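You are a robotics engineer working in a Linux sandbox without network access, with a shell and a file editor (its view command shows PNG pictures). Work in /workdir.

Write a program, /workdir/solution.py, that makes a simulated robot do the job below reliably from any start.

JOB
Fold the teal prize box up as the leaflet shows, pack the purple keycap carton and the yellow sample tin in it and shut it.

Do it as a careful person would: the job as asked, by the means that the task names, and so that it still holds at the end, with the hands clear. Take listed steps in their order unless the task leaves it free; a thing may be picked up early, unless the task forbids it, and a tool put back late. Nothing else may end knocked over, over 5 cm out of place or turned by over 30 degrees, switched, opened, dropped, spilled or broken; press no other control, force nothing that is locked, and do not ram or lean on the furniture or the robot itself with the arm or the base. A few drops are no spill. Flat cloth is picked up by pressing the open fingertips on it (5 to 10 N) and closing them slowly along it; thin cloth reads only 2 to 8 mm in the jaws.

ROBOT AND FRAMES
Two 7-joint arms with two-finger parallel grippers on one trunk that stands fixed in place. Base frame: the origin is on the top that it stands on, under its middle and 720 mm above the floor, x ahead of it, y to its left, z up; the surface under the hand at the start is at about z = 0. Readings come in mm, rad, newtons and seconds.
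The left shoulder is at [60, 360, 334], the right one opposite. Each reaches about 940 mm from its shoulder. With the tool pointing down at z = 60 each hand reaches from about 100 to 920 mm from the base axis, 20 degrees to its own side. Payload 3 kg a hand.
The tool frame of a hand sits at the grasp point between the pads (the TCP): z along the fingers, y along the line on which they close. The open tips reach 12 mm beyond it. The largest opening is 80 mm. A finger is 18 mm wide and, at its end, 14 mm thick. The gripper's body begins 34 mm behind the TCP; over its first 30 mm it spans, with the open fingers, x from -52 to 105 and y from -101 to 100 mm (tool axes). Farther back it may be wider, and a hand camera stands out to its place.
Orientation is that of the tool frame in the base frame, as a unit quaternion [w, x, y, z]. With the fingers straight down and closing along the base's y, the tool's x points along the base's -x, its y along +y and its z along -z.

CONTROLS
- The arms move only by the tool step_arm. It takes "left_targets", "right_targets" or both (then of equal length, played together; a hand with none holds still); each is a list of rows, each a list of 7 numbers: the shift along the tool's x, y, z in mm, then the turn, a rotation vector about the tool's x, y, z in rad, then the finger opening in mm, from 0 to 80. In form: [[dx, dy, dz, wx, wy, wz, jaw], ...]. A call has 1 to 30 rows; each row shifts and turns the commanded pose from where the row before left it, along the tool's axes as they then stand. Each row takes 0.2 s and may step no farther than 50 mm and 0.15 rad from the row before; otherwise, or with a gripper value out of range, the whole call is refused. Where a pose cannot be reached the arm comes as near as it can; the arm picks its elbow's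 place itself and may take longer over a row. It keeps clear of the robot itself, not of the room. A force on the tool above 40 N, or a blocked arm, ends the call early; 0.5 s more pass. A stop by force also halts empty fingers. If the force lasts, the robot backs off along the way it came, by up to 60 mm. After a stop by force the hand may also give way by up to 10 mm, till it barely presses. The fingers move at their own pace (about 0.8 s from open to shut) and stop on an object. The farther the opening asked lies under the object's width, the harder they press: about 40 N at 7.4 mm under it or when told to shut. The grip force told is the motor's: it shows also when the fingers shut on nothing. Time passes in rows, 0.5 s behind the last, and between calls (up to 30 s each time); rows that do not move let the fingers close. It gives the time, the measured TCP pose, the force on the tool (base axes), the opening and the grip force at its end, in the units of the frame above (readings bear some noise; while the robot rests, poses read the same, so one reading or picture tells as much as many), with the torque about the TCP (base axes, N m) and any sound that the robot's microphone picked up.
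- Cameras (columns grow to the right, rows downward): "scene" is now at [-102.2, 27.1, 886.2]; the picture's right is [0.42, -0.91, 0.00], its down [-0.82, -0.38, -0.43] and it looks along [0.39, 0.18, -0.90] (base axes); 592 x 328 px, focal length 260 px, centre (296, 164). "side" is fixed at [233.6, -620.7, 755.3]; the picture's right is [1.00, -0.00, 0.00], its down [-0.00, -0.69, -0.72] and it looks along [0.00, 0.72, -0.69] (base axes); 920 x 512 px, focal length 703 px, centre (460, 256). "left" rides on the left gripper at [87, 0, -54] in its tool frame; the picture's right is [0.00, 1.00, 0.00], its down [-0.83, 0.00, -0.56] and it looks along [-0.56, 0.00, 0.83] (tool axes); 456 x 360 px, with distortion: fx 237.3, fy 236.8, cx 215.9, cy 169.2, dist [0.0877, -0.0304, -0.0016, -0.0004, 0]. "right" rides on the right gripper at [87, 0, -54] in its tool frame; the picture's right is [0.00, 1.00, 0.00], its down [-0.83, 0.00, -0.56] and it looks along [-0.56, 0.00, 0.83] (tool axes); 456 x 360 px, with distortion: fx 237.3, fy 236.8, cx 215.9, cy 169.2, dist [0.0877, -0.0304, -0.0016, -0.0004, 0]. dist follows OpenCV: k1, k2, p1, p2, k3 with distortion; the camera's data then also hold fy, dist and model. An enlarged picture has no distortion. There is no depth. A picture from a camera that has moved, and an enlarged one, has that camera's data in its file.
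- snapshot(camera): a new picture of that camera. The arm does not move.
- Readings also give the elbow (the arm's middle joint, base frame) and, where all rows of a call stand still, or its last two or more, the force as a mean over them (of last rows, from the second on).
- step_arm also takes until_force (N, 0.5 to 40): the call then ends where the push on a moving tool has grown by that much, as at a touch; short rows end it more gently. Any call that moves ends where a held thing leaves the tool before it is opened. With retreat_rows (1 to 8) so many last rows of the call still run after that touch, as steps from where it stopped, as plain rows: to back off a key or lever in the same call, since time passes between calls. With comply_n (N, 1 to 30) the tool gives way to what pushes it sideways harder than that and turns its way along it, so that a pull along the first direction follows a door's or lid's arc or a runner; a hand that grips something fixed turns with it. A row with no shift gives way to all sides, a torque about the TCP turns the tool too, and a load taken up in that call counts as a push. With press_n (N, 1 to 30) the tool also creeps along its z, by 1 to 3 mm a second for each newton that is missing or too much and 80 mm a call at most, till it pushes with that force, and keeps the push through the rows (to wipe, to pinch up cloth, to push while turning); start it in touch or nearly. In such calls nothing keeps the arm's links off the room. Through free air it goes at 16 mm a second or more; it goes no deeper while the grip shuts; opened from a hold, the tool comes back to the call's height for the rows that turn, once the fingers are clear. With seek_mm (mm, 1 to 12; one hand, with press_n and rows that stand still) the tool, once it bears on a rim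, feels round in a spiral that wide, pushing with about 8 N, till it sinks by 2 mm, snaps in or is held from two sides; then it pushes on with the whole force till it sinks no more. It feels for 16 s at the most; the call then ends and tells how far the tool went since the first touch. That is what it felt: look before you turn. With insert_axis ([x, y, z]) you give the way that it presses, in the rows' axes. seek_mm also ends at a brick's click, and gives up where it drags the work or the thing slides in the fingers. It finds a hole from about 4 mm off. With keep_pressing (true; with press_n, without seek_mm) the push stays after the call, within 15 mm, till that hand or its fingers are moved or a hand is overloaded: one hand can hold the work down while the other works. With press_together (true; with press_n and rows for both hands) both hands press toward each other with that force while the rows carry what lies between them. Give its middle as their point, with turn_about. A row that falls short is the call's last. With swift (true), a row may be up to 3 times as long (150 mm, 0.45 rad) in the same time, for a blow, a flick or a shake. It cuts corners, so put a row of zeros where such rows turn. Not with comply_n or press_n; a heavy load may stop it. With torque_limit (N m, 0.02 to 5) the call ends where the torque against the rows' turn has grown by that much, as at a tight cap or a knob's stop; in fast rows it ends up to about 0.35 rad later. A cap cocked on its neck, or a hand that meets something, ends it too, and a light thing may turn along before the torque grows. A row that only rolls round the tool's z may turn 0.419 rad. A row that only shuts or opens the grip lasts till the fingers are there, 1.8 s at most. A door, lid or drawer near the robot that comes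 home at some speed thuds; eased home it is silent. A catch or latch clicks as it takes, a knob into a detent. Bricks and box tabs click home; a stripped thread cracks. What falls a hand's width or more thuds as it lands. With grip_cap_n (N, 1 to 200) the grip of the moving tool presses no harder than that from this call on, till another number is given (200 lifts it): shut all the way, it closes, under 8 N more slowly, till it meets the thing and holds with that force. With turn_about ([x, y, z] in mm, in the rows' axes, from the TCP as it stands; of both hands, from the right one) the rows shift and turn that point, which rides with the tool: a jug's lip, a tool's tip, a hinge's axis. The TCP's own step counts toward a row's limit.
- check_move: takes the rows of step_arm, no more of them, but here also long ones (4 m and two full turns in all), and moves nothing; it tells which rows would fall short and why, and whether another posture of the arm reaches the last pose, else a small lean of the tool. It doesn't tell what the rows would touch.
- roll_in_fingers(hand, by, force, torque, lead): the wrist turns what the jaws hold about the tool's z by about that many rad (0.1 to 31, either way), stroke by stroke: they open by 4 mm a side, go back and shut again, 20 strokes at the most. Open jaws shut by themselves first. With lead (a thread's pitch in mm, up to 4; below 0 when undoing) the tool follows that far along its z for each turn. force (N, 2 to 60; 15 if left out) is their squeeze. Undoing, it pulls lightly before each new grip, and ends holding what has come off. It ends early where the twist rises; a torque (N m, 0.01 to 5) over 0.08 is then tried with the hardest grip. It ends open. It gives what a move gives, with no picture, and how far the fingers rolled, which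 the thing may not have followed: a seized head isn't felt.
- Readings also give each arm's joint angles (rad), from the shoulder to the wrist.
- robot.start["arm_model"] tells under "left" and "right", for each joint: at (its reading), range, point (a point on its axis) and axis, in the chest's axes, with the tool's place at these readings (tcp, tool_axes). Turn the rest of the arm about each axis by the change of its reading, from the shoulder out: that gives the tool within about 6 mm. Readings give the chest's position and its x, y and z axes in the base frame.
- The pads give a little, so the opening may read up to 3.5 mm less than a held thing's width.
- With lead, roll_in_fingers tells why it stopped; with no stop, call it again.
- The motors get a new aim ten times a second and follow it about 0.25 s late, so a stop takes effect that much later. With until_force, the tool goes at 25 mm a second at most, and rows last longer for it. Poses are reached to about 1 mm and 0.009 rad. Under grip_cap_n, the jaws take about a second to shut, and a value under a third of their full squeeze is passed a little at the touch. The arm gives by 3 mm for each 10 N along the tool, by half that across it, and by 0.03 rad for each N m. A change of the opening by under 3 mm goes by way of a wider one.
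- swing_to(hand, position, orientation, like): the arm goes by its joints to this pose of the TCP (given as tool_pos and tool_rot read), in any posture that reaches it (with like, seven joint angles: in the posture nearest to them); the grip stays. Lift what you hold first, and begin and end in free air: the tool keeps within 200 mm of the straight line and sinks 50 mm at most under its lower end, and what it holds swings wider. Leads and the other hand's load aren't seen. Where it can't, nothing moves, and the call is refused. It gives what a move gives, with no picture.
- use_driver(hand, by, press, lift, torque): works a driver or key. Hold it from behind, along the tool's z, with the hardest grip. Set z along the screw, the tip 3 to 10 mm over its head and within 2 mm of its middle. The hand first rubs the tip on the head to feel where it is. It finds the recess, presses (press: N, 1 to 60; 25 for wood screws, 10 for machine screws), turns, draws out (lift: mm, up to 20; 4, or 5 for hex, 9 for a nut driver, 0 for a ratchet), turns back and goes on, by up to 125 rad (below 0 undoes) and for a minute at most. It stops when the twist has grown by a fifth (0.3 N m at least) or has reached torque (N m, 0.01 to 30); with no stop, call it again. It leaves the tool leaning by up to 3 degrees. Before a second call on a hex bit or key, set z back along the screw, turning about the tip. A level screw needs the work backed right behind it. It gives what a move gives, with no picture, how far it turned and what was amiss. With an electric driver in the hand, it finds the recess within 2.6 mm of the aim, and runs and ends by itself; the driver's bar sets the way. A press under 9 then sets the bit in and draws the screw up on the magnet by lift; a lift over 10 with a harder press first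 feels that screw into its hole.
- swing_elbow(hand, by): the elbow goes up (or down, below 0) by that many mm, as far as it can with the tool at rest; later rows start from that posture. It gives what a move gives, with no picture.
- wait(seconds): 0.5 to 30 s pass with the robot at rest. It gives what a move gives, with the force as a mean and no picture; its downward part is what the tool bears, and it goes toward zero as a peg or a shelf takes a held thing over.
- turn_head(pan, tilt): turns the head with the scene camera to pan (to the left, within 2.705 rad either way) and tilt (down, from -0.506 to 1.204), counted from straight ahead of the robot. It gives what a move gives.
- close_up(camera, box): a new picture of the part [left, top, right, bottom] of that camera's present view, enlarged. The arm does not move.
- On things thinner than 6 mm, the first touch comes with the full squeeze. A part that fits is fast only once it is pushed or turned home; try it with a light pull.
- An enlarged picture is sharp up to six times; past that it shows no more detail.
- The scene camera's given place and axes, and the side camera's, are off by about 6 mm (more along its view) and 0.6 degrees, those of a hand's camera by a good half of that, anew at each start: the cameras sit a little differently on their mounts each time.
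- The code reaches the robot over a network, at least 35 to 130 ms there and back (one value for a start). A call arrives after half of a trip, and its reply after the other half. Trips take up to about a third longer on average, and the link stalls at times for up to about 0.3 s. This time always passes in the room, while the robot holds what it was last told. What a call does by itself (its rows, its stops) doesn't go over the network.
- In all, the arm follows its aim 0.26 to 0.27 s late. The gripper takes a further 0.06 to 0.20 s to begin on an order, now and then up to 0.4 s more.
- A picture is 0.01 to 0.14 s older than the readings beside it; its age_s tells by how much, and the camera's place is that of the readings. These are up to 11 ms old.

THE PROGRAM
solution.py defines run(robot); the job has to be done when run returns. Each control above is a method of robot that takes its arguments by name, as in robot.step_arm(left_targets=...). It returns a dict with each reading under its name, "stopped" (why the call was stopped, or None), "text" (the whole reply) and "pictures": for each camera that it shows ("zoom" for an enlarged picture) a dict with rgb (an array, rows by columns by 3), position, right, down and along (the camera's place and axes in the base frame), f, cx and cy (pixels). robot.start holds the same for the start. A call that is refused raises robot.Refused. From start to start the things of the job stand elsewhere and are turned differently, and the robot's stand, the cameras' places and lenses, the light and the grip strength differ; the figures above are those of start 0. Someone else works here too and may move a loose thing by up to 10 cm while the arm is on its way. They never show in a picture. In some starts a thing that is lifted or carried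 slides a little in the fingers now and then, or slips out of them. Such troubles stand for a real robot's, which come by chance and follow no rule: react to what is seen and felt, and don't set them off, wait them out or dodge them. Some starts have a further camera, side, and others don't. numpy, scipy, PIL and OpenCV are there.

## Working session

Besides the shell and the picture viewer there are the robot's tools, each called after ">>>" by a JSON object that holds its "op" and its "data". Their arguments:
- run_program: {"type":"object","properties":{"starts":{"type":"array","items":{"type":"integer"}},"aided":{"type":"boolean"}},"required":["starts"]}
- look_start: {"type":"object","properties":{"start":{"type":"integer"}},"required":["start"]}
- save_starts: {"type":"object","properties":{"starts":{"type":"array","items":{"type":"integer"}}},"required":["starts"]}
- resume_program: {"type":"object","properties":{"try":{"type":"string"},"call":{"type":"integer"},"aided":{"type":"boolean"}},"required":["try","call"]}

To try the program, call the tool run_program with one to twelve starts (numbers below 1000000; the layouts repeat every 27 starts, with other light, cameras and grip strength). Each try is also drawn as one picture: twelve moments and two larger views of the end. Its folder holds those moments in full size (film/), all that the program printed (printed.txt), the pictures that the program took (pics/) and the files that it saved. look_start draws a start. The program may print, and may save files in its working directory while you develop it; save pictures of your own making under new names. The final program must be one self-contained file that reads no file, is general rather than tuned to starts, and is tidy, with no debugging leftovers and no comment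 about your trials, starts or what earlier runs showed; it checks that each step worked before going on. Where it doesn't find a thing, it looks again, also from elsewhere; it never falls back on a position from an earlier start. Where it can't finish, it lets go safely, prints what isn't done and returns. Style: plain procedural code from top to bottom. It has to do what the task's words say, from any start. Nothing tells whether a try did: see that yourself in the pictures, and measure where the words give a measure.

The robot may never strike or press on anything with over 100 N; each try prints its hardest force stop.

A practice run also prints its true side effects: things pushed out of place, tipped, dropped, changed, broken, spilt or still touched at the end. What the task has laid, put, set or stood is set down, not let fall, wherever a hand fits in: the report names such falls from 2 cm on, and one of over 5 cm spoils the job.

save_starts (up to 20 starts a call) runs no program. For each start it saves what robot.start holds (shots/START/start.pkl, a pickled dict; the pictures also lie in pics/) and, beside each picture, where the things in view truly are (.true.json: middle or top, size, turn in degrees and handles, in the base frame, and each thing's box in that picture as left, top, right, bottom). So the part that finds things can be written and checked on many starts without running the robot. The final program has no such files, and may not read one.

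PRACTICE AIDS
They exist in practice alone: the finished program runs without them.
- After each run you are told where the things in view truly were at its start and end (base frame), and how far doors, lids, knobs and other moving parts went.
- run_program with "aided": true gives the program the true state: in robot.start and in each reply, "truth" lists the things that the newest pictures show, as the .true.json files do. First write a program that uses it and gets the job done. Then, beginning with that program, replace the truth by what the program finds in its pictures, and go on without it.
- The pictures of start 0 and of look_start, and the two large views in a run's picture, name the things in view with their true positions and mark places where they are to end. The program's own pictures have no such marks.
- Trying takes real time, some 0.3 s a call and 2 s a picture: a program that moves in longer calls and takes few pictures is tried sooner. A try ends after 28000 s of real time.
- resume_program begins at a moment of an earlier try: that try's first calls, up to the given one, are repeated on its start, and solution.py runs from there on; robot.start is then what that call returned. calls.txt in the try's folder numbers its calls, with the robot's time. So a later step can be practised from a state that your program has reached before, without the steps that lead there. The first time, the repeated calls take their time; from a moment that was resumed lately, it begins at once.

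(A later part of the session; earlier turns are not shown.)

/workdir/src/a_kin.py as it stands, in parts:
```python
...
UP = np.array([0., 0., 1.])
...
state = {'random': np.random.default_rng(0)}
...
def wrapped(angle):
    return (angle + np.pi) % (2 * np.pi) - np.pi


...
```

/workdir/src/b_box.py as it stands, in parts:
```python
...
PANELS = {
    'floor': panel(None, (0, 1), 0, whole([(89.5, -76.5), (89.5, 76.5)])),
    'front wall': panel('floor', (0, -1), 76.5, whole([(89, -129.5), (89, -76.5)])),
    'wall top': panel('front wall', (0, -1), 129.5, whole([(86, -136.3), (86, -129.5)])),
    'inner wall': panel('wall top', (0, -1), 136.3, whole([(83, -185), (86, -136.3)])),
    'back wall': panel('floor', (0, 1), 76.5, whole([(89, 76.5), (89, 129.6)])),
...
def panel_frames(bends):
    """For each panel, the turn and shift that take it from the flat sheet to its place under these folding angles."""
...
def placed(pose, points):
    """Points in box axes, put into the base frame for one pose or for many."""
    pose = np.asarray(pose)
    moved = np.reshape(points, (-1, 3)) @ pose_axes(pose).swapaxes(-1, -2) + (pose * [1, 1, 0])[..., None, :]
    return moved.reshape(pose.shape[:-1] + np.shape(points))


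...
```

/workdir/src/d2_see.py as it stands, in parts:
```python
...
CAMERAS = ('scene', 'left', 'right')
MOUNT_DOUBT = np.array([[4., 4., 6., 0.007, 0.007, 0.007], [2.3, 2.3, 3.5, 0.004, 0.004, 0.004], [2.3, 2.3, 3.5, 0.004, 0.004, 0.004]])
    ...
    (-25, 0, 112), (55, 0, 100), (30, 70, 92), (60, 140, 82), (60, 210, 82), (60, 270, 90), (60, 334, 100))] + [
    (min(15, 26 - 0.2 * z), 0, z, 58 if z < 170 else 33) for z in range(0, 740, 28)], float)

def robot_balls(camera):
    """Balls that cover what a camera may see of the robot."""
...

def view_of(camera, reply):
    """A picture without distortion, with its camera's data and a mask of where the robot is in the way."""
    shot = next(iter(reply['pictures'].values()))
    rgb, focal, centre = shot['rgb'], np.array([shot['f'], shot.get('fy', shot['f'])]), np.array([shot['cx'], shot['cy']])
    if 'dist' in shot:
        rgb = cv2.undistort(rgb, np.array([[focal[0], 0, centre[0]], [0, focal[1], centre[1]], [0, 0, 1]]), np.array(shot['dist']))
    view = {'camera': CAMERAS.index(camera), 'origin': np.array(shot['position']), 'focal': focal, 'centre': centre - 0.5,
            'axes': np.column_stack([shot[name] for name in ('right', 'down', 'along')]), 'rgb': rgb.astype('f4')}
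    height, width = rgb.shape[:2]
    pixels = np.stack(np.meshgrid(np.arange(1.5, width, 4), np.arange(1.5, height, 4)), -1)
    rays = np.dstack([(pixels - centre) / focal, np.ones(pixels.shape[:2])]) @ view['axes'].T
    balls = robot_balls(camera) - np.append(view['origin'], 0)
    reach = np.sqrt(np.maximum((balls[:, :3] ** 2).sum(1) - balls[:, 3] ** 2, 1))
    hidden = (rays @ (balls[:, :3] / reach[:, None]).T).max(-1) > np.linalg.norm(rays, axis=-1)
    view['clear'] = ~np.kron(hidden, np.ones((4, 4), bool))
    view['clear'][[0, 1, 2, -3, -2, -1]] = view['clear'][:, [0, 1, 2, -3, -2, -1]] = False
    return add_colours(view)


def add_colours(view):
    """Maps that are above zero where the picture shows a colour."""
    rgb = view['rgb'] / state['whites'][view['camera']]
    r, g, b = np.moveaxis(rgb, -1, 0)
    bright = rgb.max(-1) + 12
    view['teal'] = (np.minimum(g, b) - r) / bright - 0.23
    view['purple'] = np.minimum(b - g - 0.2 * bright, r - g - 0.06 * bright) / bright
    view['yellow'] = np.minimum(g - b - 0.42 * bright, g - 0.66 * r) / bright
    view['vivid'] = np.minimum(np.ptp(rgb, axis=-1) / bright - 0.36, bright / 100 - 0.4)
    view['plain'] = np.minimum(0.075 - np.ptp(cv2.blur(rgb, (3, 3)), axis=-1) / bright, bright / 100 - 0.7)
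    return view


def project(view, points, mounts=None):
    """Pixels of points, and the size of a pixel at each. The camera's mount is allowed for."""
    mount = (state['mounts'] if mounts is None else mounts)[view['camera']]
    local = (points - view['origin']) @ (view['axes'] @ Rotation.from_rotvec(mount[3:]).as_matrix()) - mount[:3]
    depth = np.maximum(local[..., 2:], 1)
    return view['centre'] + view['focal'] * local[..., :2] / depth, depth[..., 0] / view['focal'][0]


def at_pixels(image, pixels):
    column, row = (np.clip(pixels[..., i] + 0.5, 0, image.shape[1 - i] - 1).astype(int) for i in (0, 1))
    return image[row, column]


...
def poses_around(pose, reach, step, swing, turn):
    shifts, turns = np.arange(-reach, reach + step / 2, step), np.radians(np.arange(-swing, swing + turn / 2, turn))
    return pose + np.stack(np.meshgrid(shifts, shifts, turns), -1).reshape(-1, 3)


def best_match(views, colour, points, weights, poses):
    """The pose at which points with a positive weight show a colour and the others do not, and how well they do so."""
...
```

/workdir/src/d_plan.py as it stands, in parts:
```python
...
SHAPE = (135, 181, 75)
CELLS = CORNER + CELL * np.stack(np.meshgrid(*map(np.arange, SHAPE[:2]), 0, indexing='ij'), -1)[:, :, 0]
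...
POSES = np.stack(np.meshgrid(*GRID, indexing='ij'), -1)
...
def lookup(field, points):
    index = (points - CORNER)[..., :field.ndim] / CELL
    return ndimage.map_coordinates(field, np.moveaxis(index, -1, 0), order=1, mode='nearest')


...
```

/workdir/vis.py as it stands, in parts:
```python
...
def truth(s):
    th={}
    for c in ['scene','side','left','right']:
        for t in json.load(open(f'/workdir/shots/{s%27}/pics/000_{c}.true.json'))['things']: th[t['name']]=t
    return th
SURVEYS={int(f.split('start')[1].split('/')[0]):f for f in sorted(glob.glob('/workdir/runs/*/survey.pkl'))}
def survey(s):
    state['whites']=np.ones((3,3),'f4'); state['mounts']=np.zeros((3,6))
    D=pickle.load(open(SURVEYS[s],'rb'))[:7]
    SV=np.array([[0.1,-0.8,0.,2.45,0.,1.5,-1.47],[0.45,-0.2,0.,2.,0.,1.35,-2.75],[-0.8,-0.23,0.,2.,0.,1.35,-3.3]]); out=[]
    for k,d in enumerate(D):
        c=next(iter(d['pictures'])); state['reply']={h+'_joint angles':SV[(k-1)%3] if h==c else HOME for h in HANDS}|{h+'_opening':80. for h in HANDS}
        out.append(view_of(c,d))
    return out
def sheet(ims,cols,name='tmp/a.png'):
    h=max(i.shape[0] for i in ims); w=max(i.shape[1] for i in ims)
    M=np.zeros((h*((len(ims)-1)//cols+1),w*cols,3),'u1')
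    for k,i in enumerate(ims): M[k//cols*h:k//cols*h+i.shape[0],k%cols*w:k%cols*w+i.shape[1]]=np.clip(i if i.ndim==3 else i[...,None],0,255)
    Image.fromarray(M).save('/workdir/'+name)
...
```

View /workdir/tmp/a.png

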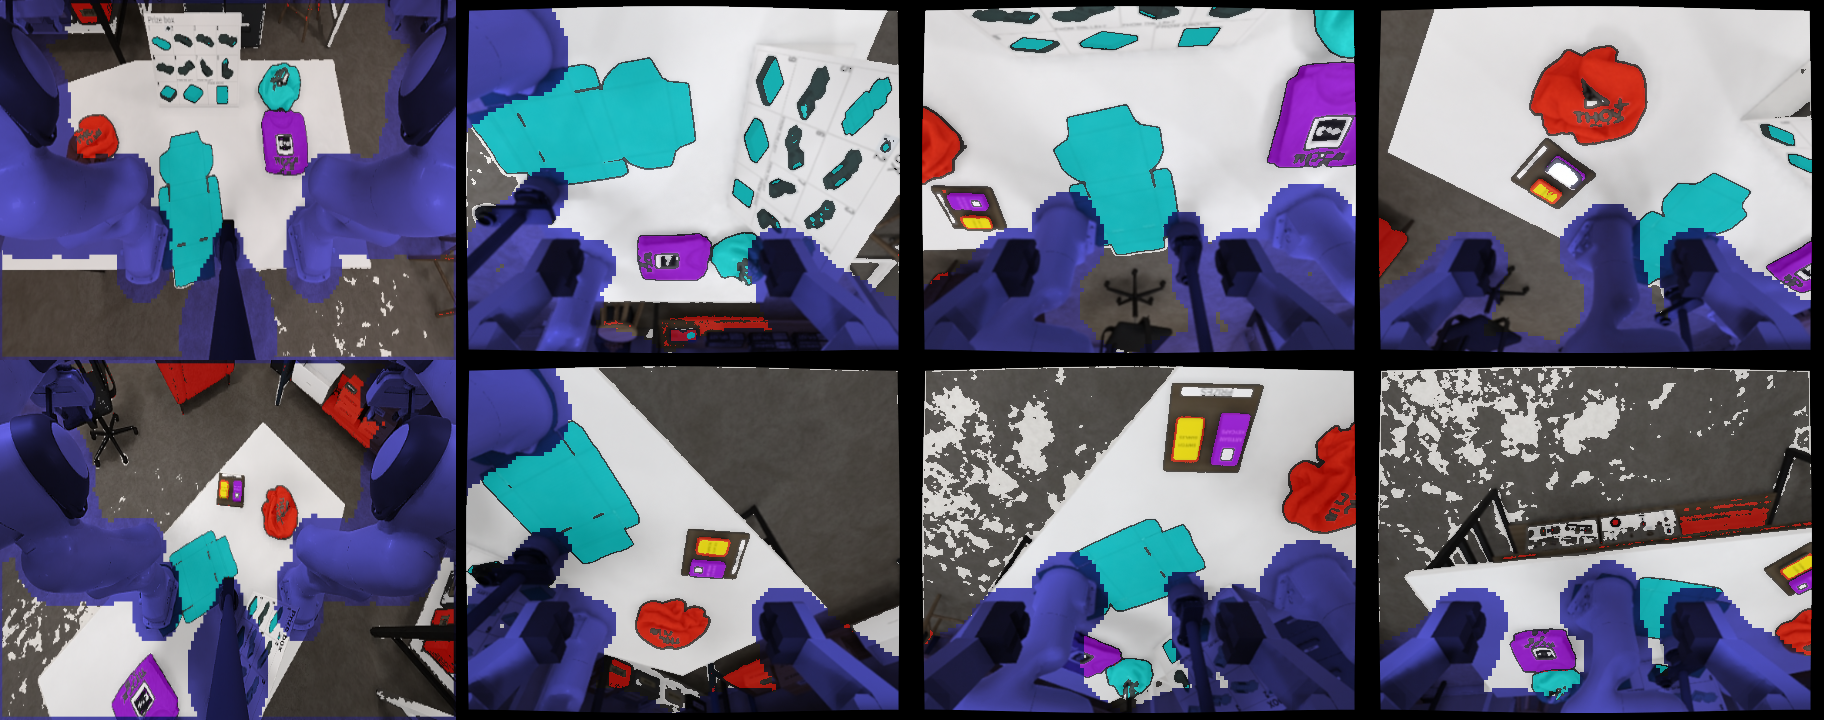

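```bash
cd /workdir && python3 - <<'E'
s=open('src/d2_see.py').read()
s=s.replace("""    (min(15, 26 - 0.2 * z), 0, z, 58 if z < 170 else 33) for z in range(0, 740, 28)], float)""",
"""    (min(5, 26 - 0.2 * z), 0, z, 54 if z < 160 else 30 - z / 100) for z in range(0, 740, 20)], float)""")
a=s.index("def view_of("); b=s.index("def add_colours(")
s=s[:a]+'''def view_of(camera, reply):
    """A picture without distortion, with its camera's data and a mask of where nothing is in the way."""
    shot = next(iter(reply['pictures'].values()))
    focal, centre = np.array([shot['f'], shot.get('fy', shot['f'])]), np.array([shot['cx'], shot['cy']])
    image = np.dstack([shot['rgb'], np.ones(shot['rgb'].shape[:2])]).astype('f4')
    if 'dist' in shot:
        image = cv2.undistort(image, np.array([[focal[0], 0, centre[0]], [0, focal[1], centre[1]], [0, 0, 1]]), np.array(shot['dist']))
    view = {'camera': CAMERAS.index(camera), 'origin': np.array(shot['position']), 'focal': focal, 'centre': centre - 0.5,
            'axes': np.column_stack([shot[name] for name in ('right', 'down', 'along')]), 'rgb': image[..., :3],
            'clear': ndimage.binary_erosion(image[..., 3] > 0.99, iterations=2)}
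    pixels = np.stack(np.meshgrid(np.arange(1.5, image.shape[1], 4), np.arange(1.5, image.shape[0], 4)), -1)
    rays = np.dstack([(pixels - centre) / focal, np.ones(pixels.shape[:2])]) @ view['axes'].T
    view['rays'] = rays / np.linalg.norm(rays, axis=-1, keepdims=True)
    balls = robot_balls(camera) - np.append(view['origin'], 0)
    reach = np.sqrt(np.maximum((balls[:, :3] ** 2).sum(1) - balls[:, 3] ** 2, 1))
    hide(view, (view['rays'] @ (balls[:, :3] / reach[:, None]).T).max(-1) > 1)
    hide_tall_things(view)
    return add_colours(view)


def hide(view, rays):
    view['clear'] &= ~np.kron(rays, np.ones((4, 4), bool))


def hide_tall_things(view):
    levels = np.arange(5, min(view['origin'][2], 275), 15)
    steps = (levels - view['origin'][2])[:, None, None, None] / np.minimum(view['rays'][..., 2:], -0.01)
    under = lookup(ndimage.maximum_filter(state['heights'], 3), view['origin'] + steps * view['rays'])
    hide(view, (under > np.maximum(levels, 35)[:, None, None]).any(0))


'''+s[b:]
s=s.replace("""    view['purple'] =""","""    view['pale'] = view['teal'] + 0.14
    view['purple'] =""").replace("np.minimum(0.075 - np.ptp(cv2.blur(rgb, (3, 3))","np.minimum(0.05 - np.ptp(cv2.blur(rgb, (5, 5))")
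s+='''

# ---------------------------------------------------------------- seeing the box

RIM = np.concatenate([(part['rim'] + np.roll(part['rim'], -1, 0)) / 2 for part in PANELS.values()])
RIM_WAY = np.concatenate([np.roll(part['rim'], -1, 0) - part['rim'] for part in PANELS.values()]) / 14
RIM_PANEL = np.concatenate([[name] * len(part['rim']) for name, part in PANELS.items()])


def folded(points, pose, bends):
    """Points of the flat sheet, one for each point of its rim, put where they are on the folded box."""
    moved = np.empty_like(points)
    for name, (R, t) in panel_frames(bends).items():
        moved[..., RIM_PANEL == name, :] = points[..., RIM_PANEL == name, :] @ R.T + t
    return placed(pose, moved)


def silhouette(view, pose, bends):
    mask = np.zeros(view['clear'].shape, 'u1')
    for name, (R, t) in panel_frames(bends).items():
        rim = PANELS[name]['rim']
        pixels, size = project(view, placed(pose, np.vstack([rim - 1.5 * UP, rim + 1.5 * UP]) @ R.T + t))
        pixels = pixels[size > 0.1]
        if len(pixels):
            cv2.fillConvexPoly(mask, cv2.convexHull(np.round(pixels * 16).astype('i4')), 1, shift=4)
    return mask > 0


def find_edges(view, pose, bends, reach):
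    """For the rim points on the box's outline in a view: which they are, the way outward, and where along it the teal ends."""
    (pixels, ahead, face), (size, _, _) = project(view, folded(np.stack([RIM, RIM + RIM_WAY, RIM + 1.5 * UP]), pose, bends))
    outward = (ahead - pixels) @ [[0, 1], [-1, 0]]
    outward /= np.linalg.norm(outward, axis=1, keepdims=True) + 1e-9
    mask = silhouette(view, pose, bends)
    probe = outward * np.maximum(2.2, 3 / size)[:, None]
    outward *= np.where(at_pixels(mask, pixels + probe), -1, 1)[:, None]
    chosen = np.nonzero(np.all([at_pixels(view['clear'], pixels + outward * (gap / size)[:, None]) for gap in (-4, 0, 4)] + [
        ~at_pixels(mask, pixels + outward * np.maximum(2.2, gap / size)[:, None]) for gap in (3, 6, 9)] + [size > 0.1], 0))[0]
    pixels, outward, size = pixels[chosen], outward[chosen], size[chosen]
    thickness = np.abs(((face[chosen] - pixels) * outward).sum(1))
    gaps = np.linspace(-reach, reach, 61)
    line = pixels[:, None] + outward[:, None] * (thickness[:, None] + gaps / size[:, None])[..., None]
    teal = ndimage.map_coordinates(view['teal'], [line[..., 1], line[..., 0]], order=1)
    ends = (teal[:, :-1] > 0) & (teal[:, 1:] <= 0) & at_pixels(view['clear'], line)[:, 1:]
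    gap = np.where(ends, gaps[:-1] + (gaps[1] - gaps[0]) * teal[:, :-1] / np.maximum(teal[:, :-1] - teal[:, 1:], 1e-6), 99)
    gap = np.take_along_axis(gap, np.abs(gap).argmin(1)[:, None], 1)[:, 0]
    return {'chosen': chosen, 'outward': outward * size[:, None], 'gap': gap, 'noise': 2 + 1.2 * size}


def fit_box(views, pose, bends, doubt, calibrate=False):
    """Fit the box's pose and folding angles, and the cameras' mounts if asked, to the box's outline in these views.

    Returns them with the share of the outline that was found where it should be, and the length of that outline.
    """
    names = [name for name in bends if bends[name]]
    first = np.concatenate([pose, [bends[name] for name in names], state['mounts'].ravel()])
    doubts = np.concatenate([[doubt, doubt, doubt / 150], [3.] * len(names), MOUNT_DOUBT.ravel() if calibrate else []])

    def unpacked(values):
        return values[:3], dict(bends, **dict(zip(names, values[3:]))), values[-18:].reshape(3, 6)

    def outline(values, edges):
        pose, bends, mounts = unpacked(values)
        points = folded(RIM, pose, bends)
        return np.concatenate([(project(view, points[edge['chosen']], mounts)[0] * edge['outward']).sum(1)
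                               for view, edge in zip(views, edges)])

    values = first.copy()
    for reach in (30, 24, 16, 10, 7, 6, 6):
        edges = [find_edges(view, *unpacked(values)[:2], reach) for view in views]
        gap, noise = (np.concatenate([edge[key] for edge in edges]) for key in ('gap', 'noise'))
        weight = (gap < 99) / noise ** 2 / (1 + (4 * gap / reach) ** 2)
        now = outline(values, edges)
        slopes = np.array([outline(values + step, edges) - now for step in np.eye(len(doubts), len(first)) * doubts[:, None] / 100]) * 100
        drift = (values - first)[:len(doubts)] / doubts
        values[:len(doubts)] += doubts * np.linalg.solve(slopes * weight @ slopes.T + np.eye(len(doubts)), slopes @ (weight * gap) - drift)
        state['mounts'] = unpacked(values)[2].copy()
    state['edges'] = edges  #D
    return *unpacked(values)[:2], (np.abs(gap) < 4).sum() / max(len(gap), 1), 14 * len(gap)


def search_box(views, bends, poses):
    """The pose among these, or near one of them, that puts most of the box where the views show teal."""
    points = np.concatenate([(0.8 * part['rim'][::3] + 0.2 * part['rim'].mean(0)) @ R.T + t
                             for part, (R, t) in zip(PANELS.values(), panel_frames(bends).values())])
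    pose = best_match(views, 'teal', points, np.ones(len(points)), poses)[0]
    return best_match(views, 'teal', points, np.ones(len(points)), poses_around(pose, 20, 5, 9, 3))[0]


def best_bend(views, pose, bends, name):
    """The folding angle of a panel that suits the views best; of equally good ones, the nearest to the expected one."""
    angles = np.append(np.arange(0., 121, 4), bends.get(name, 0.))
    scores = -6 * np.abs(angles - angles[-1])
    for view in views:
        worth = np.where(view['teal'] > 0, 1, -1) * view['clear'] * project(view, placed(pose, PANELS[name]['hinge']))[1] ** 2
        scores += [worth[silhouette(view, pose, {**bends, name: angle})].sum() for angle in angles]
    return angles[scores.argmax()]


def balance_whites(views):
    """Take the grey of the table in front of the robot as each camera's white."""
    ground = CELLS[50:85, 65:115].reshape(-1, 3)
    for camera in range(3):
        colours = [at_pixels(view['rgb'], pixels)[at_pixels(view['clear'] & (view['vivid'] < -0.18), pixels)]
                   for view in views if view['camera'] == camera for pixels in project(view, ground)[:1]]
        white = np.median(np.concatenate([np.ones((1, 3)), *colours]), 0)
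        state['whites'][camera] = white / white.mean()
    for view in views:
        add_colours(view)
'''
open('src/d2_see.py','w').write(s)
s=open('vis.py').read()
s=s.replace("state['mounts']=np.zeros((3,6))","state['mounts']=np.zeros((3,6)); state['heights']=np.zeros(SHAPE[:2])")
open('vis.py','w').write(s)
E
cat > tmp/t9.py <<'E'
exec(open('/workdir/vis.py').read())
ims=[]
for s in SURVEYS:
    t=time.time(); V_=survey(s); balance_whites(V_); th=truth(s); b=th['teal prize box']; T=np.array([*b['centre'][:2],np.radians(b['yaw'])])
    t1=time.time(); pose=search_box(V_,{},POSES[::2,::2].reshape(-1,3)); t2=time.time()
    p2,_,share,L=fit_box(V_,pose,{},30,True); e=lambda p:np.array([*(p-T)[:2],np.degrees(wrapped(p-T)[2])])
    print(s,e(pose),e(p2),'share %.2f len %d'%(share,L),'t %.1f %.1f %.1f'%(t1-t,t2-t1,time.time()-t2), [round(float(np.median(g['gap'][g['gap']<99])),1) for g in state['edges'] if len(g['gap'])>9])
    print('   ',(state['mounts']*[1,1,1,57,57,57]).ravel())
    if s in (1,7,8):
        L=th['leaflet']; LP=np.array([*L['centre'][:2],np.radians(L['yaw'])])
        uu,ww=np.meshgrid(np.arange(-230,230,1.5),np.arange(300,-10,-1.5)); best=[]
        def rect(v,v0,tl): 
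            px=project(v,placed(LP,np.dstack([uu,v0+ww*np.sin(np.radians(tl)),ww*np.cos(np.radians(tl))])))[0]; return at_pixels(v['pale'],px),at_pixels(v['clear'],px),at_pixels(v['rgb'],px)
        for v0 in range(-112,-85,3):
            for tl in range(14,32,2):
                A=[rect(v,v0,tl) for v in V_]; best.append((sum(((A[0][0]>0)&(a[0]>0)&a[1]).sum()/1e3-0.5*(((A[0][0]>0)|(a[0]>0))&a[1]).sum()/1e3 for a in A[1:]),v0,tl))
        print('   leaf',sorted(best)[-3:]); ims.append(rect(V_[0],*max(best)[1:])[2])
    if s in (1,7,8):
        im=[]; uu,vv=np.meshgrid(np.arange(-160,160,1.),np.arange(330,-210,-1.)); 
G=[]
for s in list(SURVEYS):
    V_=survey(s); balance_whites(V_); b=truth(s)['teal prize box']; p2=fit_box(V_,np.array([*b['centre'][:2],np.radians(b['yaw'])]),{},30,True)[0]
    for g in state['edges']: G+= [(c,x) for c,x,n in zip(g['chosen'],g['gap'],g['noise']) if x<99]
G=np.array(G)
for n in PANELS:
    if 'left' in n: continue
    print(n,[(RIM[i,:2].round().astype(int).tolist(),round(float(np.median(G[G[:,0]==i,1])),1)) for i in np.nonzero(RIM_PANEL==n)[0] if (G[:,0]==i).sum()>5 and abs(np.median(G[G[:,0]==i,1]))>1.0])
sheet(ims,3)
E
python3 tmp/t9.py
```

```text
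0 [-1.  5.  1.] [-1.7  1.1  0.2] share 0.97 len 7532 t 1.1 1.0 0.4 [0.3, -0.2, -0.7, -1.3, -0.5, -0.4, -2.9]
    [-1.4  4.7  2.2 -0.8 -0.2 -0.3  1.4  1.2 -1.  -0.2  0.1  0.2 -3.5 -3.1 -1.9  0.4 -0.4  0.2]
1 [ 123.   32. -174.] [ 127.5   26.7 -177.4] share 0.44 len 6118 t 1.0 1.1 0.4 [0.5, 0.3, -0.1, -1.4, -0.4, 0.4, -4.0]
    [ 0.1  1.4  0.7 -0.3  0.  -0.   0.1 -0.3 -2.  -0.   0.1  0.  -0.1  0.9  1.2 -0.1  0.   0. ]
   leaf [(np.float64(8.764500000000002), -100, 28), (np.float64(8.795), -100, 30), (np.float64(9.042000000000002), -97, 28)]
11 [  2. -18.  -2.] [-1.6 -3.5 -0.2] share 0.99 len 4340 t 1.1 1.1 0.4 [-0.7, -0.7, -0.6, -1.8, 0.1, 0.0, -1.3]
    [-0.1  0.3 -1.2 -0.  -0.1 -0.1  0.5 -0.7 -0.7  0.1  0.  -0.2  0.5  2.3 -1.7 -0.3 -0.   0.1]
3 [-9. -4.  0.] [ 0.3  0.4 -0.1] share 0.98 len 5922 t 0.9 1.3 0.4 [-0.2, 0.2, -0.5, -0.6, -1.2, 0.1, 0.1]
    [ 1.3  0.3 -0.7 -0.1  0.3  0.  -2.3  0.6  2.1 -0.1 -0.2 -0.  -1.8 -0.3  1.2 -0.  -0.2  0.1]
7 [-2. -7.  1.] [-0.1 -0.5  0.1] share 0.97 len 6188 t 0.9 1.1 0.4 [-0.7, -0.0, -0.7, 0.4, -0.1, 0.2, -0.4]
    [-1.7 -3.8  0.1  0.6 -0.3 -0.1 -1.2  0.8  2.3 -0.1 -0.2 -0.1  0.6  0.7 -2.1 -0.1  0.1  0.2]
   leaf [(np.float64(10.519000000000002), -97, 28), (np.float64(10.799), -94, 28), (np.float64(12.99), -100, 30)]
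8 [113.  45. 178.] [122.   47.9 177.4] share 0.37 len 7560 t 0.9 1.0 0.4 [0.4, -0.8, 1.2, -0.7, 0.3, -0.1, 0.6]
    [-2.3 -1.   1.2  0.2 -0.4  0.   0.8  1.   0.2 -0.1  0.1  0.   0.5  0.2 -0.1 -0.1  0.1 -0. ]
   leaf [(np.float64(8.6485), -94, 28), (np.float64(9.302999999999997), -97, 28), (np.float64(9.36), -100, 30)]
floor []
front wall []
wall top []
inner wall [([-62, -185], 2.9), ([-48, -185], 3.3), ([-35, -185], 2.5), ([35, -185], 1.7), ([48, -185], 3.1), ([62, -185], 2.5)]
back wall []
lid []
lid flap [([78, 278], -1.1), ([76, 289], -1.3), ([72, 300], -1.2), ([70, 311], -1.2), ([-76, 289], -1.0), ([-78, 278], -1.3)]
right side [([142, -66], -1.4), ([142, -27], -1.1), ([142, -13], -1.2), ([142, 0], -1.2), ([142, 13], -1.1), ([142, 27], -1.4), ([142, 40], -1.3), ([142, 53], -1.5), ([142, 66], -1.4)]
right lid wing [([96, 141], -1.0), ([113, 156], -1.2), ([120, 167], -1.4), ([126, 179], -1.0)]
right front ear []
right back ear []
```

```bash
cd /workdir && ls && ls src tmp && cat mk.sh && wc -l src/*.py
```

```text
__pycache__
arm.py
exp.py
feas.py
feas1.py
geo.py
k2.py
kin.py
l.sh
last.sh
lg.sh
lib0.py
maps.py
mk.sh
mont.py
ov.py
pics
pr.py
pr2.py
prim.py
runs
shots
solution.py
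src
start0
t.py
tmp
vis.py
src:
a_kin.py
b_box.py
c_move.py
d2_see.py
d_plan.py
dbg.py
e_steps.py
f_do.py
truth_room.py
x_common.py
x_exp.py

tmp:
a.png
maps.png
scenes0.png
scenes1.png
scenes2.png
sol_057.py
t1.py
t2.py
t3.py
t4.py
t5.py
t6.py
t7.py
t8.py
t9.py
x_ears.py
x_lid.py
x_survey.py
#!/bin/sh
cd /workdir/src; cat a_kin.py b_box.py c_move.py d_plan.py e_steps.py f_do.py dbg.py truth_room.py x_common.py x_exp.py > ../solution.py; python3 -m py_compile ../solution.py
  131 src/a_kin.py
   69 src/b_box.py
  113 src/c_move.py
  210 src/d2_see.py
  208 src/d_plan.py
   39 src/dbg.py
  288 src/e_steps.py
  322 src/f_do.py
   23 src/truth_room.py
   85 src/x_common.py
   29 src/x_exp.py
 1517 total
```

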